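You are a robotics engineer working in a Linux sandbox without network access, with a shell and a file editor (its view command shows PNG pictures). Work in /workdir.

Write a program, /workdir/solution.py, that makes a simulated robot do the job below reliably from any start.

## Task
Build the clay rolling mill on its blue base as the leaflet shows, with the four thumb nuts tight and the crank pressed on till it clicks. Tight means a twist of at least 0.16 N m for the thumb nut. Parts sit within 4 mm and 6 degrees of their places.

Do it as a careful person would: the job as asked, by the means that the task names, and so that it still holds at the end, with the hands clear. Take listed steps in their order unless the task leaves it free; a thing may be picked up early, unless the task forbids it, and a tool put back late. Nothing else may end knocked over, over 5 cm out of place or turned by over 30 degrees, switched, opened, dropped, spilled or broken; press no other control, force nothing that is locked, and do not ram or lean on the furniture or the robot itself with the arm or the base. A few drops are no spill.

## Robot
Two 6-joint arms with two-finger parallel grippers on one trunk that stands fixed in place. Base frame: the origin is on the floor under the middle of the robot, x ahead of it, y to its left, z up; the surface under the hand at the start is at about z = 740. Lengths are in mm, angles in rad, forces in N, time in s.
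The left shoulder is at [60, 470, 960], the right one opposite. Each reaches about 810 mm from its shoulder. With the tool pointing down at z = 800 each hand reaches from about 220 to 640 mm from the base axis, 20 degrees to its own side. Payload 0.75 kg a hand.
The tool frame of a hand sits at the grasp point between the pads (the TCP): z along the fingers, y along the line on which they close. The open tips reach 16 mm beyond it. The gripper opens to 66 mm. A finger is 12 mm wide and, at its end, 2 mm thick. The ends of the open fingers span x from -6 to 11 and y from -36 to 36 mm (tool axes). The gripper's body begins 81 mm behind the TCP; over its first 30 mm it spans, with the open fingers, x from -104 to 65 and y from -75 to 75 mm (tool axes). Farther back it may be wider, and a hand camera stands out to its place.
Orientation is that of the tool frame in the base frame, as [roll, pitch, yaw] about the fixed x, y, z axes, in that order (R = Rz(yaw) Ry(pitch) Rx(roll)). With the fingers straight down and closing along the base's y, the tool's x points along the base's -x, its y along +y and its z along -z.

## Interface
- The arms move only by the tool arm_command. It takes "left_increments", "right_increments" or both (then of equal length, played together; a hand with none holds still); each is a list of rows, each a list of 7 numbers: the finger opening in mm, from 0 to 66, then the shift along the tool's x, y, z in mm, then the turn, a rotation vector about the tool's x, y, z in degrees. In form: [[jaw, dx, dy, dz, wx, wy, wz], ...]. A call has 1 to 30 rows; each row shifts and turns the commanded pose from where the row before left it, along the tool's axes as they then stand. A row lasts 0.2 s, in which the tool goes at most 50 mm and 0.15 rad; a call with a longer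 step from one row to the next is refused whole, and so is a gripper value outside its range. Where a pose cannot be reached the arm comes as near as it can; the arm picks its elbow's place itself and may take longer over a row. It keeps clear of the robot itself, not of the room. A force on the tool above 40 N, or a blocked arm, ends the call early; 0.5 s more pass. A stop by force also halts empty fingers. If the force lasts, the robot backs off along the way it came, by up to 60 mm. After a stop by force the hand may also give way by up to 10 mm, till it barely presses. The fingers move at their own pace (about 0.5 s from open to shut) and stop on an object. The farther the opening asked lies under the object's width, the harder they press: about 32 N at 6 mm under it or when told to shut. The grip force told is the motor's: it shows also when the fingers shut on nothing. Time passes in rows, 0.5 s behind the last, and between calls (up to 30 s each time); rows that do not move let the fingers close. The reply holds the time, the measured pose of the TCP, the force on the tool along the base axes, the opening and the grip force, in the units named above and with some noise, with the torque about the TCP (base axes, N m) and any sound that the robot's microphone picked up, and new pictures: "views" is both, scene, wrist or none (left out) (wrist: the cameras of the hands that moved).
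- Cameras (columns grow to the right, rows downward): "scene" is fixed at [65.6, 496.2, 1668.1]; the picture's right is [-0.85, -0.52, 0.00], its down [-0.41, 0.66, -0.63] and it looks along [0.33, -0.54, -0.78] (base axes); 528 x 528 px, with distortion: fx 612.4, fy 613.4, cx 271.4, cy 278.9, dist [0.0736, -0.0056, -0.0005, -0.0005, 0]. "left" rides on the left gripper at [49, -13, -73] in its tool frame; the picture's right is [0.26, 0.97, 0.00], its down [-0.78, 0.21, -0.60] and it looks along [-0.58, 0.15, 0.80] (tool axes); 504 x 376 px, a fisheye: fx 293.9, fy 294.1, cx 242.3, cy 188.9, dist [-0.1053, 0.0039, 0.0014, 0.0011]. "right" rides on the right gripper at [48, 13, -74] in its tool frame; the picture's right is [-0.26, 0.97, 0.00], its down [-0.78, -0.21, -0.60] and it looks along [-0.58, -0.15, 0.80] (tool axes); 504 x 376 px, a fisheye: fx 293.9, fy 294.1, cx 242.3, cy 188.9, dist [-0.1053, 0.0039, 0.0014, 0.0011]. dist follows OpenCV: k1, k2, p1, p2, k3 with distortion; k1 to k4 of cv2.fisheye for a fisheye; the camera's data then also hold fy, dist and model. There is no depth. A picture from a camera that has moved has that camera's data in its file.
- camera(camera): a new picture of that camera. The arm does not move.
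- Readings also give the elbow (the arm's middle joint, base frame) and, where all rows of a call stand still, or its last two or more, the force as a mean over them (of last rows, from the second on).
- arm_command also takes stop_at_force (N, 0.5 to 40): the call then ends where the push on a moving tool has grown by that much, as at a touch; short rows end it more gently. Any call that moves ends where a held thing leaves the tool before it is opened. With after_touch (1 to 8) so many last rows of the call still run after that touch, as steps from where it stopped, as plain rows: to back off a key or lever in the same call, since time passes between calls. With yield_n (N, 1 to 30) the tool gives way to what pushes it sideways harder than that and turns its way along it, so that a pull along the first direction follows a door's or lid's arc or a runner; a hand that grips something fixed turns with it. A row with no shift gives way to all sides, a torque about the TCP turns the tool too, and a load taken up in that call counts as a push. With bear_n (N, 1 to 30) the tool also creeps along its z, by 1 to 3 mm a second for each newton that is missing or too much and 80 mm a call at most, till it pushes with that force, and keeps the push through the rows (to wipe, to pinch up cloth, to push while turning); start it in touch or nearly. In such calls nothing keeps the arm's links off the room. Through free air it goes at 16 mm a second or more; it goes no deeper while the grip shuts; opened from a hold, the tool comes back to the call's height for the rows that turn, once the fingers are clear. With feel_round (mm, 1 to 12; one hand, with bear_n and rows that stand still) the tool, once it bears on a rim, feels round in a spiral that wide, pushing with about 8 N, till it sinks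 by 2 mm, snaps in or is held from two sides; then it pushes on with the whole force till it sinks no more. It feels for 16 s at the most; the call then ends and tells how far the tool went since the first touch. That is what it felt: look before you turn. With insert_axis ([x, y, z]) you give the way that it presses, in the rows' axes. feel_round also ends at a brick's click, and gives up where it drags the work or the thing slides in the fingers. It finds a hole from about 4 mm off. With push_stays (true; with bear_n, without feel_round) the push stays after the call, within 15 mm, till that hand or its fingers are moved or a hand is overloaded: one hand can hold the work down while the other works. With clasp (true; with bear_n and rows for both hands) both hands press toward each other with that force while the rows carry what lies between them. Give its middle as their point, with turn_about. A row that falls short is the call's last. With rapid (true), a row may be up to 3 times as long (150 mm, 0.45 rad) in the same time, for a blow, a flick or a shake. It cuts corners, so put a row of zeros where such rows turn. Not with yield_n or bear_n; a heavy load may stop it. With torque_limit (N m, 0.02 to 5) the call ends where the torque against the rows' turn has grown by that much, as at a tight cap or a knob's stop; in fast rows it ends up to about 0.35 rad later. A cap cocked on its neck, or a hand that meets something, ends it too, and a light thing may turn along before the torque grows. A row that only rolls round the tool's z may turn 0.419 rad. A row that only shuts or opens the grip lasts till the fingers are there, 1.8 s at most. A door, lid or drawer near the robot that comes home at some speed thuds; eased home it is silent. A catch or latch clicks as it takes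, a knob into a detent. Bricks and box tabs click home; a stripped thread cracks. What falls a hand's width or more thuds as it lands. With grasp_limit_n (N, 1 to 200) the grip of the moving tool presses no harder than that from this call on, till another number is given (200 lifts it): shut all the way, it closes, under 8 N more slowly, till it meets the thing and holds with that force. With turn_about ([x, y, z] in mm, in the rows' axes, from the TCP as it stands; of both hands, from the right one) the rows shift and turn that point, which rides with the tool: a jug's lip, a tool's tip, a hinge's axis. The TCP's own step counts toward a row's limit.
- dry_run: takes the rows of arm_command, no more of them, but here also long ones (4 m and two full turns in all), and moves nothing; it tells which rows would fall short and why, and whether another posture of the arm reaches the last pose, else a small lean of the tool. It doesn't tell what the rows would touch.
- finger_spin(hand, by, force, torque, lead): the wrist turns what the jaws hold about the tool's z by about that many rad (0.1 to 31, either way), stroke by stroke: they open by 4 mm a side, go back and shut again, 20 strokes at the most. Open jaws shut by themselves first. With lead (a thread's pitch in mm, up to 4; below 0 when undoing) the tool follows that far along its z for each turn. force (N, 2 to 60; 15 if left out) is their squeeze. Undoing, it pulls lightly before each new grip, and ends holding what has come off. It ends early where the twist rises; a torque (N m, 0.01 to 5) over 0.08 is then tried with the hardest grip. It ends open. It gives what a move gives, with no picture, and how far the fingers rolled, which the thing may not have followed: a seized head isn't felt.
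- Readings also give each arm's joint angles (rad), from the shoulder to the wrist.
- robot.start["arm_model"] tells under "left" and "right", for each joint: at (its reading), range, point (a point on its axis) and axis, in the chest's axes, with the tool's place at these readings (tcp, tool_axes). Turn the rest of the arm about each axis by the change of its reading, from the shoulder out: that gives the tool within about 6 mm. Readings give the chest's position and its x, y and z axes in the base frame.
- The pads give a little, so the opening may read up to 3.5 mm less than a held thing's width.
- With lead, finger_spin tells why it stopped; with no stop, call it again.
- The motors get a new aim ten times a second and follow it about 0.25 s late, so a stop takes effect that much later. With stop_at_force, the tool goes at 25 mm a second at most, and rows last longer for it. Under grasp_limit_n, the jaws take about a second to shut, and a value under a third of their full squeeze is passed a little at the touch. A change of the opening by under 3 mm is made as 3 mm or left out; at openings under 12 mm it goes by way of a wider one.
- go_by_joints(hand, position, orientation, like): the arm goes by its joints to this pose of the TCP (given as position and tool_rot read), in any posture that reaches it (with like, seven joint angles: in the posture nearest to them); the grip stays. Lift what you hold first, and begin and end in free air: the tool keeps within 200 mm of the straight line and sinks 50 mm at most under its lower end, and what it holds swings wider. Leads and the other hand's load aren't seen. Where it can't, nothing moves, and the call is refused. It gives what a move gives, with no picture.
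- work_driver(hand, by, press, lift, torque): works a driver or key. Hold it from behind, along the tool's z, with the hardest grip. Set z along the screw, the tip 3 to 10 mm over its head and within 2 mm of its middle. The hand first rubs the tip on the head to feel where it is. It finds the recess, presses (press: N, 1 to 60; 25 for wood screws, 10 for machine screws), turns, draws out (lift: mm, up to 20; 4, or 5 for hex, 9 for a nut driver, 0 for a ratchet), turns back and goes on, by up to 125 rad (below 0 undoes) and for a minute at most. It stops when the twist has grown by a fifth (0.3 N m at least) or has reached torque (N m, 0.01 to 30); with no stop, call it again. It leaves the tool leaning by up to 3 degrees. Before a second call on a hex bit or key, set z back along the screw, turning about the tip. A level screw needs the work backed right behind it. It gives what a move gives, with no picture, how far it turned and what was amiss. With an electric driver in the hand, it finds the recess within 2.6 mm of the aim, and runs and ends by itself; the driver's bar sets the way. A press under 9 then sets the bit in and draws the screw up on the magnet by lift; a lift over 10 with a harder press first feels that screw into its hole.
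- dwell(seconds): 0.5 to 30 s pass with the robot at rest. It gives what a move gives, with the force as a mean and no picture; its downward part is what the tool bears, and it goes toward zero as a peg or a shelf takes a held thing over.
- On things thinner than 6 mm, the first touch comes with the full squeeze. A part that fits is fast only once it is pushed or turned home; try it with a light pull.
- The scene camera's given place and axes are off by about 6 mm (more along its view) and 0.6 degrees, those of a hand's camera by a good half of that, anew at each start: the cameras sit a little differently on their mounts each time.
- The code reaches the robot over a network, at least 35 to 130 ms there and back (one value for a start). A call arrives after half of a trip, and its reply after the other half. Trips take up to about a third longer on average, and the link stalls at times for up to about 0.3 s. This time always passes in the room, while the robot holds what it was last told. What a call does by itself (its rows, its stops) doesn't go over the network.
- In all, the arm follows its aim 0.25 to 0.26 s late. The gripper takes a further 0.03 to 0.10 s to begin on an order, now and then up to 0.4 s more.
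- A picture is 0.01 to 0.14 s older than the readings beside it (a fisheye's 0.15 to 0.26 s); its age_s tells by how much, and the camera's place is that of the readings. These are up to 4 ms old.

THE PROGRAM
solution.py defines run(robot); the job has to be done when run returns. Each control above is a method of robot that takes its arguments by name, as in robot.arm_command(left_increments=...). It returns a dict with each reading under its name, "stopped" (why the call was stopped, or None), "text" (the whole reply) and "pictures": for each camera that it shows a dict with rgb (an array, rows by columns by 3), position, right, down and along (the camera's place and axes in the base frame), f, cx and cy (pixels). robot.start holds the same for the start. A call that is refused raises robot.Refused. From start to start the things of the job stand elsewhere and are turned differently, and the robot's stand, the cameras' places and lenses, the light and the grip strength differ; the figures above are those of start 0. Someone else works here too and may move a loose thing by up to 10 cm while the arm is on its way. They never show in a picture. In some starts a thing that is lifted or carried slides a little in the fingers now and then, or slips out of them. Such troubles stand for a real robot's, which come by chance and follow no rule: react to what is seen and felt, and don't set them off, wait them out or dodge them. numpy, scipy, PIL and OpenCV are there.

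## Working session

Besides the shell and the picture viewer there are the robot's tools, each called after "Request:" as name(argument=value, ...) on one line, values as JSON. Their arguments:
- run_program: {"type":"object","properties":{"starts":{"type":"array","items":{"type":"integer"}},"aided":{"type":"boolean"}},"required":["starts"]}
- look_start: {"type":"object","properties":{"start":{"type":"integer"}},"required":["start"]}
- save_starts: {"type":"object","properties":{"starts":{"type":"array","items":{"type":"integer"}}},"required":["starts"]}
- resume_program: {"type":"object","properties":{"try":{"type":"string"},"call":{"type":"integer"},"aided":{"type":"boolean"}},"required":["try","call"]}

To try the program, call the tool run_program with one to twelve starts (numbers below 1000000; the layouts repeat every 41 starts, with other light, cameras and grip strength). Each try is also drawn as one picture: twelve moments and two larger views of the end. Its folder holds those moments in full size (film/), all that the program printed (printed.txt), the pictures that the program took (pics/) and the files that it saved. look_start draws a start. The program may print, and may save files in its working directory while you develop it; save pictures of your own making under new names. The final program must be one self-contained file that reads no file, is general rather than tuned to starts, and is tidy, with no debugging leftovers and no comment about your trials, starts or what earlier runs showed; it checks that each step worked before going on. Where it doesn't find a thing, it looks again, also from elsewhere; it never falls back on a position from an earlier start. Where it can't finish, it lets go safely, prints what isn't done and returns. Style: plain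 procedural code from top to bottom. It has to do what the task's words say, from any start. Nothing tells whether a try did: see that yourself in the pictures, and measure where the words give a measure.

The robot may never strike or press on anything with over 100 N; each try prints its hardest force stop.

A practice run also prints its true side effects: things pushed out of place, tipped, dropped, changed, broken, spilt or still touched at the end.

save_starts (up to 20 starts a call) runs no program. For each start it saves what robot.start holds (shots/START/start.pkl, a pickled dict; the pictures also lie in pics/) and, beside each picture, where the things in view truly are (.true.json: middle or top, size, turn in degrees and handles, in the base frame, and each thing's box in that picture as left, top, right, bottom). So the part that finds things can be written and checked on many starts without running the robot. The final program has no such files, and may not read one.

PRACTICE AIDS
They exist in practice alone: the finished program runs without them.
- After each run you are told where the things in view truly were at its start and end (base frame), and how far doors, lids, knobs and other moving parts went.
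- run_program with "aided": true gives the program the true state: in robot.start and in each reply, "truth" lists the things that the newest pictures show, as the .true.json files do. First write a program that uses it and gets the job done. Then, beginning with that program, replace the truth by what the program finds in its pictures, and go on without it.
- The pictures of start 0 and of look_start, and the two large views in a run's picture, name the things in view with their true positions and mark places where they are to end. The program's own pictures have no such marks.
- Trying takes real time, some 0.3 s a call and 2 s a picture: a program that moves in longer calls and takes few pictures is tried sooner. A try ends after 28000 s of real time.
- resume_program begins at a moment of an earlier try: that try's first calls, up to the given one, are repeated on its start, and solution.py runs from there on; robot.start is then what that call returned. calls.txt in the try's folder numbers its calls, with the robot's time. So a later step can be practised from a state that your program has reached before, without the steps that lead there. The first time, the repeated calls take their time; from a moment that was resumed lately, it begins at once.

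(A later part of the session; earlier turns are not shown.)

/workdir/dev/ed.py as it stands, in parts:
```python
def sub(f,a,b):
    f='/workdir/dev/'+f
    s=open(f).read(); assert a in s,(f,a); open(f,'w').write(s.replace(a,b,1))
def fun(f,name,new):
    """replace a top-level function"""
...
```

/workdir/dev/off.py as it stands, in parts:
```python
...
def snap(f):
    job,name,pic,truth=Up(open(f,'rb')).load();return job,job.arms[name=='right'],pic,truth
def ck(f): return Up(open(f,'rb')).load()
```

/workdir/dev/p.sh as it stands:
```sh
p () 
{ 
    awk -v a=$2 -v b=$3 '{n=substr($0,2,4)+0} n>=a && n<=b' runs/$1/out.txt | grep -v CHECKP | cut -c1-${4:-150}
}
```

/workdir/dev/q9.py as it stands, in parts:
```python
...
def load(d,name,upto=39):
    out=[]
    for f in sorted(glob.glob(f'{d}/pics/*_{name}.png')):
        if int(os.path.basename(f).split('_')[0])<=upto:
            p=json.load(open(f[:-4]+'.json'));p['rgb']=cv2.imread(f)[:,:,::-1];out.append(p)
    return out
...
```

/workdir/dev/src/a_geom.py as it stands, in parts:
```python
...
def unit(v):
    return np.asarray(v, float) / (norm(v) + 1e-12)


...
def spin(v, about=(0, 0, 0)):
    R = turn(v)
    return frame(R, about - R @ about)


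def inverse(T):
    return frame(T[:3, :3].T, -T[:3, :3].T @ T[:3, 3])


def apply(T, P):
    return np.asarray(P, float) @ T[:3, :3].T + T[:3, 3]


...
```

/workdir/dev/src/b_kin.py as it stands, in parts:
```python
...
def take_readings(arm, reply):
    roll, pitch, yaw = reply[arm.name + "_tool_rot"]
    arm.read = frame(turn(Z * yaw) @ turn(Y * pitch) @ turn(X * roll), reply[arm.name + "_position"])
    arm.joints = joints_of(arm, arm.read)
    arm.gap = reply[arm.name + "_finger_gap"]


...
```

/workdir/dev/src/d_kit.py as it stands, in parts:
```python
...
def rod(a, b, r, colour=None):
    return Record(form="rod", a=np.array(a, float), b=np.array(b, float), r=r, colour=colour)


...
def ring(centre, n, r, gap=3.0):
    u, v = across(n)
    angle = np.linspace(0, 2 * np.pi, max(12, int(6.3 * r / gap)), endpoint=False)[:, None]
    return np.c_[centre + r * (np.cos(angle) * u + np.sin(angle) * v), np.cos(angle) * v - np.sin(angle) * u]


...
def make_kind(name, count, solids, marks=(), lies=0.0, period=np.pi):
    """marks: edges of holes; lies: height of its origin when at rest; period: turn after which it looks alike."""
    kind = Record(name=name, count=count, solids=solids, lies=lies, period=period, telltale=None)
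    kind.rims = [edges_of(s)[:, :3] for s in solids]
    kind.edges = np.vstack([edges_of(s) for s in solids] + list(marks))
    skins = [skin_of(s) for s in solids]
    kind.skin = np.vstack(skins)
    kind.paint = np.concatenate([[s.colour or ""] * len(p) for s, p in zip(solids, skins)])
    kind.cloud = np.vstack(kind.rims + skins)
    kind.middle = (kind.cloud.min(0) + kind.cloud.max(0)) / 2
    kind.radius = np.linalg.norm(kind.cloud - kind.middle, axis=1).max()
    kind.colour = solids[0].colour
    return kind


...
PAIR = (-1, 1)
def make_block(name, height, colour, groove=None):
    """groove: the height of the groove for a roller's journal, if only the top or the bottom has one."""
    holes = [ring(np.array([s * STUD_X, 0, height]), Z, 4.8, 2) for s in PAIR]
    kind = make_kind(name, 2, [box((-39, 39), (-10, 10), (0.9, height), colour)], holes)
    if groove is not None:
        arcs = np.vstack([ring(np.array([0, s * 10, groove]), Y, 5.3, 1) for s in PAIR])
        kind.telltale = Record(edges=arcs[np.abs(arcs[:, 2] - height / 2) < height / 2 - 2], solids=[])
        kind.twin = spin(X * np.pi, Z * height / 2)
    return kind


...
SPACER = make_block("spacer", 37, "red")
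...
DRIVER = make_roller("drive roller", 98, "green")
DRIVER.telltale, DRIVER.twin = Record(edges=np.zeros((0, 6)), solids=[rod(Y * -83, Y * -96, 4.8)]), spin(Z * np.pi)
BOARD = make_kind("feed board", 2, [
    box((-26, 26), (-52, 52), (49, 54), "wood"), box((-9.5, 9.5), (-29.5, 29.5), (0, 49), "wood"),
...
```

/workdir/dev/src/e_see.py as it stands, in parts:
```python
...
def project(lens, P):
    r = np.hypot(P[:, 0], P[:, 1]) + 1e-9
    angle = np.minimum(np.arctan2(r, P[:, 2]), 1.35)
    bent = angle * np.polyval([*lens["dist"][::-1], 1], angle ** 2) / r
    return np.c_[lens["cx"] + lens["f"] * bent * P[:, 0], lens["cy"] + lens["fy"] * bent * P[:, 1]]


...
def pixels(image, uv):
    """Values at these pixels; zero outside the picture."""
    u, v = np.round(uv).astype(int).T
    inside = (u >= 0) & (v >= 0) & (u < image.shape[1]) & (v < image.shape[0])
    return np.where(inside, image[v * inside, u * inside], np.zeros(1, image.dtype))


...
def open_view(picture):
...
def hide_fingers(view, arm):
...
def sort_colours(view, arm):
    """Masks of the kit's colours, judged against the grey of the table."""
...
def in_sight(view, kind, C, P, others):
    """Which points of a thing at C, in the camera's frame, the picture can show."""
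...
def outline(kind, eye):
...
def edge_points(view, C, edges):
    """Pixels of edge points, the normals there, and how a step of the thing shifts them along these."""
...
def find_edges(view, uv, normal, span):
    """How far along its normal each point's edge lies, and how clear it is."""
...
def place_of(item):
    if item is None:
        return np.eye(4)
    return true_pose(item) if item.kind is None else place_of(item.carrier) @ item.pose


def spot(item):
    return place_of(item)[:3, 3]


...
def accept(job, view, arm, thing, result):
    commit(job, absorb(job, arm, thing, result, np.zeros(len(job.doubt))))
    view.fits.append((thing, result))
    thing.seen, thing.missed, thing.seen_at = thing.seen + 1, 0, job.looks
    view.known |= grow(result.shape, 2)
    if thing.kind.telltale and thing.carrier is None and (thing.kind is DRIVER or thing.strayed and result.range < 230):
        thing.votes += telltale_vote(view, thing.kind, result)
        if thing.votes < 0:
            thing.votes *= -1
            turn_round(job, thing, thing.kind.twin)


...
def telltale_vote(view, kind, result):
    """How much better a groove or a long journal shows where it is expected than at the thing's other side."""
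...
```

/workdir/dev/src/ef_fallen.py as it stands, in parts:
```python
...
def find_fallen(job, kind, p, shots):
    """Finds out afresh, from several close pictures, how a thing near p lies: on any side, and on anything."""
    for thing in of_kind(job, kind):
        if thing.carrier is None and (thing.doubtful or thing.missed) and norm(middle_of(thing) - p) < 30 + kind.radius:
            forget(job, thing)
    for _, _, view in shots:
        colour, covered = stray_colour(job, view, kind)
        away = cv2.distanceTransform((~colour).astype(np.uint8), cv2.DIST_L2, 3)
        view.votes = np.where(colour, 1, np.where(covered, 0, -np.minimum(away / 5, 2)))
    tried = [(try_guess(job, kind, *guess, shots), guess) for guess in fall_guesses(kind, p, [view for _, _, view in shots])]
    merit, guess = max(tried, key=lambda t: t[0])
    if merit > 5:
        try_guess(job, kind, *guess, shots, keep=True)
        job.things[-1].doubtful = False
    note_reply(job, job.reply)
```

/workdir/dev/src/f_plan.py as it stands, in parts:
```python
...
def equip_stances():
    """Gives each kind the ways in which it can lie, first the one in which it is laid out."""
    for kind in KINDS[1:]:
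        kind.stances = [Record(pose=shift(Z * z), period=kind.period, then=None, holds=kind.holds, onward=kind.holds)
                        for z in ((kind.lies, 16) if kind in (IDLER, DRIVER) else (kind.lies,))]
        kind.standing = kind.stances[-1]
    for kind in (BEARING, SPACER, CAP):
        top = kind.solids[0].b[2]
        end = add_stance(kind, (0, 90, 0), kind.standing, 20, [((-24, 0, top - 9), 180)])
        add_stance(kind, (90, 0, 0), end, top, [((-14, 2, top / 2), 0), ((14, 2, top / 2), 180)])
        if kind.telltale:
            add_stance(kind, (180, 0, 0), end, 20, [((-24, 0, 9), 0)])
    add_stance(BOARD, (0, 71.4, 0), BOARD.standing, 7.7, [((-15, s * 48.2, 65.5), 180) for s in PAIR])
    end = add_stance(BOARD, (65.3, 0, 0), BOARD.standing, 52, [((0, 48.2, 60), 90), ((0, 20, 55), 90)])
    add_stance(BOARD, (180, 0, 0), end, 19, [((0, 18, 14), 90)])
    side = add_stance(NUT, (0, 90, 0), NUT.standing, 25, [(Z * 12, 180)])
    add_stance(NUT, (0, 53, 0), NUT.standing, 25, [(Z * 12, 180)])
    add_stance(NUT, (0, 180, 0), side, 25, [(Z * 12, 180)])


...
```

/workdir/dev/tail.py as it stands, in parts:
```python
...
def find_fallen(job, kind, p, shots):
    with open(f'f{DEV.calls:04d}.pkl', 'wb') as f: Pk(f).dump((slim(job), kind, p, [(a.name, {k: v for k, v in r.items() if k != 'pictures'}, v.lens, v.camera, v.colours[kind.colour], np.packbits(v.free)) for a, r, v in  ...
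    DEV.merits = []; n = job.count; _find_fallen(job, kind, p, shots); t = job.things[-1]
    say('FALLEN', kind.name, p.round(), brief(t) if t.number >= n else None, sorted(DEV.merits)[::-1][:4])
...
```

```bash
cd /workdir/dev; export OMP_NUM_THREADS=1; cat > e1.py <<'E'
from ed import *
sub('src/d_kit.py','period=period, telltale=None)','period=period, twin=None)')
sub('src/d_kit.py','''        arcs = np.vstack([ring(np.array([0, s * 10, groove]), Y, 5.3, 1) for s in PAIR])
        kind.telltale = Record(edges=arcs[np.abs(arcs[:, 2] - height / 2) < height / 2 - 2], solids=[])
''','''        inward = np.sign(height / 2 - groove)
        strips = [([(y, groove) for y in (-4, 0, 4)], -inward * Z)]
        strips += [([(s * 10, groove + inward * z) for z in (1.5, 2.2, 3)], s * Y) for s in PAIR]
        kind.strips = [(np.array([(x, y, z) for y, z in rows for x in range(-8, 9)]), n) for rows, n in strips]
''')
sub('src/d_kit.py','''DRIVER.telltale, DRIVER.twin = Record(edges=np.zeros((0, 6)), solids=[rod(Y * -83, Y * -96, 4.8)]), spin(Z * np.pi)
''','''DRIVER.twin = spin(Z * np.pi)
LONG_END = Record(edges=np.zeros((0, 6)), solids=[rod(Y * -83, Y * -96, 4.8)])
''')
sub('src/e_see.py','''    if thing.kind.telltale and thing.carrier is None and (thing.kind is DRIVER or thing.strayed and result.range < 230):
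        thing.votes += telltale_vote(view, thing.kind, result)
''','''    may_be_turned = thing.kind is DRIVER or thing.kind.twin is not None and thing.strayed and result.range < 260
    if may_be_turned and thing.carrier is None:
        thing.votes += journal_vote(view, result) if thing.kind is DRIVER else groove_vote(view, thing.kind, result)
''')
fun('src/e_see.py','telltale_vote','''def journal_vote(view, result):
    """How much better the drive roller's long journal shows where it is expected than at the other end."""
    clearness = []
    for C in result.C, result.C @ DRIVER.twin:
        edges = outline(LONG_END, inverse(C)[:3, 3])
        edges = edges[in_sight(view, DRIVER, C, edges[:, :3], result.others)]
        if len(edges) < 8:
            return 0.0
        clearness.append(find_edges(view, *edge_points(view, C, edges)[:2], 2)[1].mean())
    return clearness[0] - clearness[1]


def groove_vote(view, kind, result):
    """How far the light and shade of a block's groove show where they are expected, and not on its other side."""
    vote = 0.0
    for (sign, C), (P, normal) in product(((1, result.C), (-1, result.C @ kind.twin)), kind.strips):
        if normal @ unit(inverse(C)[:3, 3] - P.mean(0)) > 0.3 and in_sight(view, kind, C, P, result.others).all():
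            light = pixels(view.tints[..., 2], project(view.lens, apply(C, P))).reshape(3, -1)
            vote += sign * np.clip(np.log(np.ptp(np.median(light, 0)) / 0.22 + 0.01), -1, 1)
    return vote
''')
sub('src/f_plan.py','if kind.telltale:','if kind is not SPACER:')
sub('src/ef_fallen.py','merit, guess = max(tried, key=lambda t: t[0])','merit, guess = max(tried, key=lambda t: t[0] + 0.1 * t[1][0][2, 2])')
E
python3 e1.py; grep -n telltale src/*.py tail.py; cat > s3.py <<'E'
exec(open('/workdir/dev/off.py').read())
for f in sys.argv[1:]:
    job,kind,p,sh=ck(f);shots=[]
    for name,reply,lens,camera,col,free in sh:
        arm=job.arms[name=='right'];take_readings(arm,reply)
        v=open_view(lens);v.known,v.fits=np.zeros_like(v.free),[];hide_fingers(v,arm);sort_colours(v,arm);v.camera=camera;shots.append((arm,reply,v))
    n=job.count;find_fallen(job,kind,p,shots);t=job.things[-1]
    print(f[-22:],kind.name,(spot(t).round(),place_of(t)[2,:3].round(1),round(t.votes,1)) if t.number>=n else None)
E
cd ../runs; python3 ../dev/s3.py 039_start6/f0{248,334,344,623,600}.pkl 039_start14/f0{322,554,563,622}.pkl; cd ..; . dev/p.sh; p 039_start6 166 170 220; p 039_start6 670 682 200
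```

```text
039_start6/f0248.pkl cap (array([ 374., -383.,  751.]), array([0., 1., 0.]), np.float32(3.6))
039_start6/f0334.pkl bearing block (array([491.,  -8., 740.]), array([ 0., -0.,  1.]), np.float32(0.8))
039_start6/f0344.pkl bearing block (array([491.,  -8., 740.]), array([0., 0., 1.]), np.float32(0.8))
039_start6/f0623.pkl cap (array([424., 469., 751.]), array([0., 1., 0.]), np.float32(6.0))
039_start6/f0600.pkl thumb nut (array([313., 347., 740.]), array([-0., -0.,  1.]), 0.0)
039_start14/f0322.pkl bearing block (array([375., 436., 751.]), array([0., 1., 0.]), np.float32(2.3))
039_start14/f0554.pkl cap (array([626., -91., 740.]), array([ 0., -0.,  1.]), np.float32(2.1))
039_start14/f0563.pkl cap (array([292., 274., 751.]), array([-0., -1.,  0.]), np.float32(5.1))
039_start14/f0622.pkl bearing block (array([517., 387., 740.]), array([-0.,  0.,  1.]), np.float32(2.9))
[ 166]     look l gap35.3 bas65:1.0/1.0/s0.8 spa71:1.0/0.9/s1.8 cap73:1.0/0.9/s0.8 bea74:1.0/1.0/s0.9 thu161:0.9/0.9/s2.2
[ 166] MOVED thumb nut#161@[298. 261. 754.]up[-0.9  0.5  0. ]v0.0 (7, [298.0, 268.0, 753.0], 30.0, 90)
[ 166] STATE thumb nut#161@[298. 261. 754.]up[-0.9  0.5  0. ]v0.0 (7, [298.0, 268.0, 753.0], 30.0, 90)
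[ 166] move_part move(thumb nut#161@[298. 261. 754.]up[-0.9  0.5  0. ]v0.0 c3.0 to [500. 400. 740.])
[ 166]   take thumb nut#161@[298. 261. 754.]up[-0.9  0.5  0. ]v0.0 way(left c0.6 lean-40 at[-4.6 -0.  20.5] jaw39)
[ 170]     TROUBLE the left arm is held up
[ 170] examine  [293.6 269.5 753.7]
[ 671]   look l gap34.0 bas65:1.0/1.0/s1.5 idl83:0.8/0.9/s1.8 spa423:1.0/0.9/s1.3 bea74:1.0/1.0/s1.1 thu512:1.0/0.9/s0.8
[ 673]   look l gap33.7 bas65:1.0/1.0/s0.8 idl83:0.8/1.0/s1.6 spa423:1.0/0.9/s1.4 bea74:1.0/0.9/s1.2
[ 677]   settle [0.7 0.6 0.7] [-1.   1.9  0.2] F [-1.8  1.4 -7.1]
[ 678]   !! arm_command stopped: stopped in row 5 (left hand): the force on the tool passed its limit at 40 N (the readings | stops so far: 1, the hardest at 40 N
[ 680]     !! arm_command stopped: stopped in row 1 (left hand): the force on the tool passed its limit at 49 N (the readings | stops so far: 2, the hardest at 49 N
[ 680]   settle [-12.8   2.4 -22.7] [0.3 4.  0.6] F [-2.1  2.6  2.3]
[ 681]   TROUBLE the fingers do not get round the bearing block
[ 681] GAVE UP the fingers do not get round the bearing block
[ 681] clear_hands
[ 682] END clock 1304 real 1016
```

```bash
cd /workdir; export OMP_NUM_THREADS=1; . dev/p.sh; p 039_start6 669 670 200; cat > dev/q1.py <<'E'
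import pickle,sys,numpy as np
np.set_printoptions(suppress=True,linewidth=200,precision=2)
tr=pickle.load(open(f'/workdir/runs/{sys.argv[1]}/trace.pkl','rb'))
for c,n,kw,r in tr:
    if int(sys.argv[2])<=c<=int(sys.argv[3]):
        h=sys.argv[4]
        print(c,r['rows'],r[h+'_position'],r[h+'_joint angles'],[l[:230] for l in r['text'].split('\n') if 'reach' in l or 'stopped' in l])
E
python3 dev/q1.py 039_start6 167 170 left; ls runs/039_start6/v067*.jpg
```

```text
[ 669]     look l gap30.0 cap554:1.0/1.0/s1.5
[ 669] MOVED cap#554@[424. 462. 740.]up[-0. -0.  1.]v6.7 (5, [428.0, 459.0, 755.0], 30.0, 0)
[ 669] STATE cap#554@[424. 462. 740.]up[-0. -0.  1.]v6.7 (5, [428.0, 459.0, 755.0], 30.0, 0)
[ 669] STATE cap#296@[ 378. -337.  740.]up[-0. -0.  1.]v10.7 (2, [377.0, -335.0, 755.0], -180.0, 0)
[ 669] take bearing block#74@[344. 190. 740.] way(left c0.1 lean0 at[ 0.  0. 26.] jaw34)
167 {'left_increments': 30} [267.1, 310.7, 905.9] [0.354, -0.454, 0.0, 2.735, 0.981, 0.487, 1.653] []
168 {'left_increments': 4} [264.4, 311.0, 860.8] [0.349, -0.255, 0.0, 2.803, 1.485, 0.41, 1.089] ["left hand out of reach, approached as far as the arm can: row 2 (row 2: the arm would meet the robot's body; short by 23.0 mm and 0.017 rad)"]
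169 {'left_increments': 12} [268.1, 313.5, 854.0] [0.339, -0.215, 0.0, 2.806, 1.588, 0.403, 0.963] ["left hand out of reach, approached as far as the arm can: row 10 (row 10: the arm would meet the robot's body; short by 16.0 mm and 0.017 rad)"]
170 {'left_increments': 13} [264.2, 314.7, 861.9] [0.333, -0.267, 0.0, 2.806, 1.456, 0.415, 1.1] ["left hand out of reach, approached as far as the arm can: row 11 (row 11: the arm would meet the robot's body; short by 27.0 mm and 0.017 rad)"]
runs/039_start6/v0671.jpg
runs/039_start6/v0673.jpg
```

View /workdir/runs/039_start6/v0673.jpg

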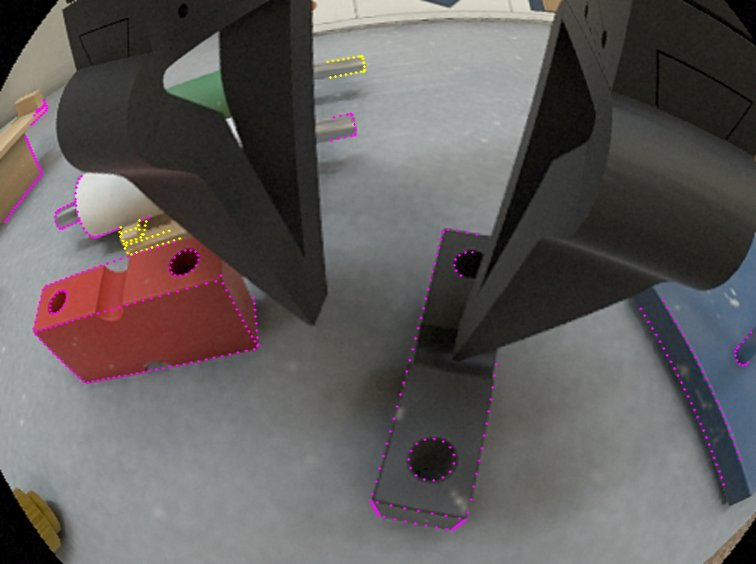

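```bash
cd /workdir; export OMP_NUM_THREADS=1; cat > dev/q2.py <<'E'
exec(open('/workdir/dev/off.py').read())
for f in sorted(glob.glob(f'/workdir/runs/{sys.argv[1]}/s*.pkl')):
    c=int(f[-8:-4])
    if int(sys.argv[2])<=c<=int(sys.argv[3]):
        job,arm,pic,truth=snap(f)
        print(c,[(t['centre'],t['yaw'],t['tilt']) for t in truth if sys.argv[4] in t['name']],[spot(t).round().tolist() for t in job.things if sys.argv[4] in t.kind.name])
E
python3 dev/q2.py 039_start6 600 682 bearing | tail -4; python3 dev/q1.py 039_start6 671 681 left | cut -c1-200; grep -i -E "mov|slip" runs/039_start6/printed.txt | head; ls runs/039_start6 | grep -v -E '^(s|v|f|ck_)[0-9]'
```

```text
661 [([347.0, 190.0, 755.0], 60.0, 0), ([416.0, -236.0, 755.0], -119.0, 180)] [[344.0, 190.0, 740.0], [416.0, -237.0, 740.0]]
669 [([347.0, 190.0, 755.0], 60.0, 0), ([416.0, -236.0, 755.0], -119.0, 180)] [[344.0, 190.0, 740.0], [416.0, -237.0, 740.0]]
671 [([347.0, 190.0, 755.0], 60.0, 0), ([416.0, -236.0, 755.0], -119.0, 180)] [[344.0, 190.0, 740.0], [416.0, -237.0, 740.0]]
673 [([347.0, 189.0, 755.0], 60.0, 0), ([416.0, -236.0, 755.0], -119.0, 180)] [[344.0, 190.0, 740.0], [416.0, -237.0, 740.0]]
671 {'left_increments': 1} [363.0, 194.4, 829.1] [0.782, 0.38, 0.0, 1.871, -0.119, 0.848, 0.34] []
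672 {'left_increments': 6} [358.7, 195.0, 785.9] [0.785, 0.475, 0.0, 1.892, -0.122, 0.75, 0.337] []
673 {'left_increments': 1} [358.6, 194.9, 785.8] [0.785, 0.475, 0.0, 1.892, -0.122, 0.749, 0.337] []
674 {'left_increments': 1} [346.5, 184.9, 786.0] [0.822, 0.471, 0.0, 1.899, -0.117, 0.749, 0.361] []
675 {'left_increments': 1} [344.3, 184.0, 786.4] [0.826, 0.468, 0.0, 1.904, -0.106, 0.745, 0.363] []
676 {'left_increments': 1} [344.1, 183.8, 786.6] [0.826, 0.468, 0.0, 1.904, -0.106, 0.745, 0.379] []
677 {'left_increments': 1} [344.4, 183.0, 787.2] [0.826, 0.466, 0.0, 1.902, -0.106, 0.745, 0.377] []
678 {'left_increments': 5} [359.4, 183.6, 785.9] [0.798, 0.478, 0.0, 1.888, -0.112, 0.71, 0.33] ['stopped in row 5 (left hand): the force on the tool passed its limit at 40 N (the readings are from af
679 {'left_increments': 1} [358.9, 182.3, 785.6] [0.805, 0.478, 0.0, 1.89, -0.119, 0.707, 0.356] []
680 {'left_increments': 1} [357.8, 181.0, 785.9] [0.81, 0.476, 0.0, 1.89, -0.126, 0.705, 0.37] ['stopped in row 1 (left hand): the force on the tool passed its limit at 49 N (the readings are from aft
681 {'left_increments': 5} [338.6, 187.6, 822.0] [0.808, 0.384, 0.0, 1.89, -0.042, 0.866, 0.305] []
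calls.txt
film
film.png
out.txt
pics
printed.txt
solution.py
trace.pkl
```

```bash
cd /workdir; export OMP_NUM_THREADS=1; cat > dev/q3.py <<'E'
import pickle,sys,numpy as np,glob,collections
np.set_printoptions(suppress=True,linewidth=200,precision=1)
tr=pickle.load(open(f'/workdir/runs/{sys.argv[1]}/trace.pkl','rb'))
h=sys.argv[2];k=h=='right'
for c,n,kw,r in tr:
    if h+'_increments' in r['rows'] and r['cmd']:
        d=np.array(r[h+'_position'])-r['cmd'][k][0][:3,3]
        t=[l[l.find('row'):][:130] for l in r['text'].split('\n') if 'reach' in l or 'stopped' in l]
        if t or int(sys.argv[3])<=c<=int(sys.argv[4]): print(c,r['rows'][h+'_increments'],np.array(r[h+'_position']),d,t)
E
python3 dev/q3.py 039_start6 left 655 673 | cut -c1-200; echo; python3 - <<'E'
import pickle,glob
for f in sorted(glob.glob('/workdir/runs/03[56]_*/trace.pkl')):
    tr=pickle.load(open(f,'rb'))
    print(f[14:-10],[(c,'body' if 'body' in r['text'] else '') for c,n,kw,r in tr if 'out of reach' in r['text']][:8],end='; ')
E
```

```text
168 4 [264.4 311.  860.8] [ 9.  -2.4 63.4] ["row 2 (row 2: the arm would meet the robot's body; short by 23.0 mm and 0.017 rad)"]
169 12 [268.1 313.5 854. ] [12.7  0.1 56.6] ["row 10 (row 10: the arm would meet the robot's body; short by 16.0 mm and 0.017 rad)"]
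170 13 [264.2 314.7 861.9] [ 8.8  1.3 64.5] ["row 11 (row 11: the arm would meet the robot's body; short by 27.0 mm and 0.017 rad)"]
178 11 [265.1 318.2 820. ] [12.2  1.7 25.3] ["row 10 (row 10: the arm would meet the robot's body; short by 4.0 mm and 0.0 rad)"]
179 1 [264.3 318.6 818.3] [ 7.7  4.5 22.1] ["row 1 (row 1: the arm would meet the robot's body; short by 17.0 mm and 0.035 rad)"]
180 1 [264.2 318.6 818.2] [ 7.6  4.5 22. ] ["row 1 (row 1: the arm would meet the robot's body; short by 16.0 mm and 0.017 rad)"]
188 11 [268.8 307.9 819.4] [12.9 -5.  21. ] ["row 10 (row 10: the arm would meet the robot's body; short by 4.0 mm and 0.0 rad)"]
189 1 [268.5 308.1 818.4] [12.6 -4.8 20. ] ["row 1 (row 1: the arm would meet the robot's body; short by 17.0 mm and 0.0 rad)"]
190 1 [268.2 308.1 818.3] [12.3 -4.8 19.9] ["row 1 (row 1: the arm would meet the robot's body; short by 16.0 mm and 0.017 rad)"]
655 1 [441.5 462.3 803.5] [20.4 -0.6 14.5] []
656 1 [441.8 462.8 802.7] [18.3 -0.4 13.7] []
657 1 [442.  463.3 802.8] [18.5  0.1 13.8] []
658 5 [453.7 462.2 830. ] [13.3  1.2 -1.4] []
659 1 [453.7 462.2 830.2] [13.3  1.2 -1.2] []
660 23 [415.2 477.7 792. ] [15.5 -2.3  4.7] []
661 1 [415.  477.7 792. ] [15.3 -2.3  4.7] []
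662 1 [404.3 477.  783.4] [22.9  1.  15.9] []
663 1 [401.4 477.2 779.5] [21.7  0.1 15.3] []
664 1 [400.6 477.5 776.9] [18.  -1.7 13.4] []
665 5 [410.5 478.1 765.1] [17.2 -1.3 13.6] []
666 1 [406.8 479.  763.3] [22.4  1.  13.5] []
667 1 [406.8 478.9 763.4] [22.4  0.9 13.6] []
668 7 [398.9 508.6 794.8] [15.9 -2.8  2.7] []
669 1 [398.8 508.6 795. ] [15.8 -2.8  2.9] []
670 16 [363.1 195.4 828.7] [11.1  7.7 -4.3] []
671 1 [363.  194.4 829.1] [11.   6.7 -3.9] []
672 6 [358.7 195.  785.9] [20.5  1.8 12.6] []
673 1 [358.6 194.9 785.8] [20.4  1.7 12.5] []
678 5 [359.4 183.6 785.9] [21.  -5.5 33. ] ['row 5 (left hand): the force on the tool passed its limit at 40 N (the readings are from after the stop); the commanded pose is no']
680 1 [357.8 181.  785.9] [28.7 -8.8 36.4] ['row 1 (left hand): the force on the tool passed its limit at 49 N (the readings are from after the stop); the commanded pose is no']

035_start10 []; 035_start11 []; 035_start12 []; 035_start5 []; 035_start6 []; 035_start7 []; 035_start8 []; 035_start9 []; 036_start10 [(551, 'body'), (567, 'body'), (569, 'body'), (570, 'body'), (571, 'body'), (578, ''), (579, ''), (581, '')]; 036_start13 []; 036_start14 []; 036_start15 []; 036_start16 []; 036_start17 []; 036_start18 []; 036_start19 []; 036_start20 []; 036_start21 []; 036_start22 []; 036_start23 []; 
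```

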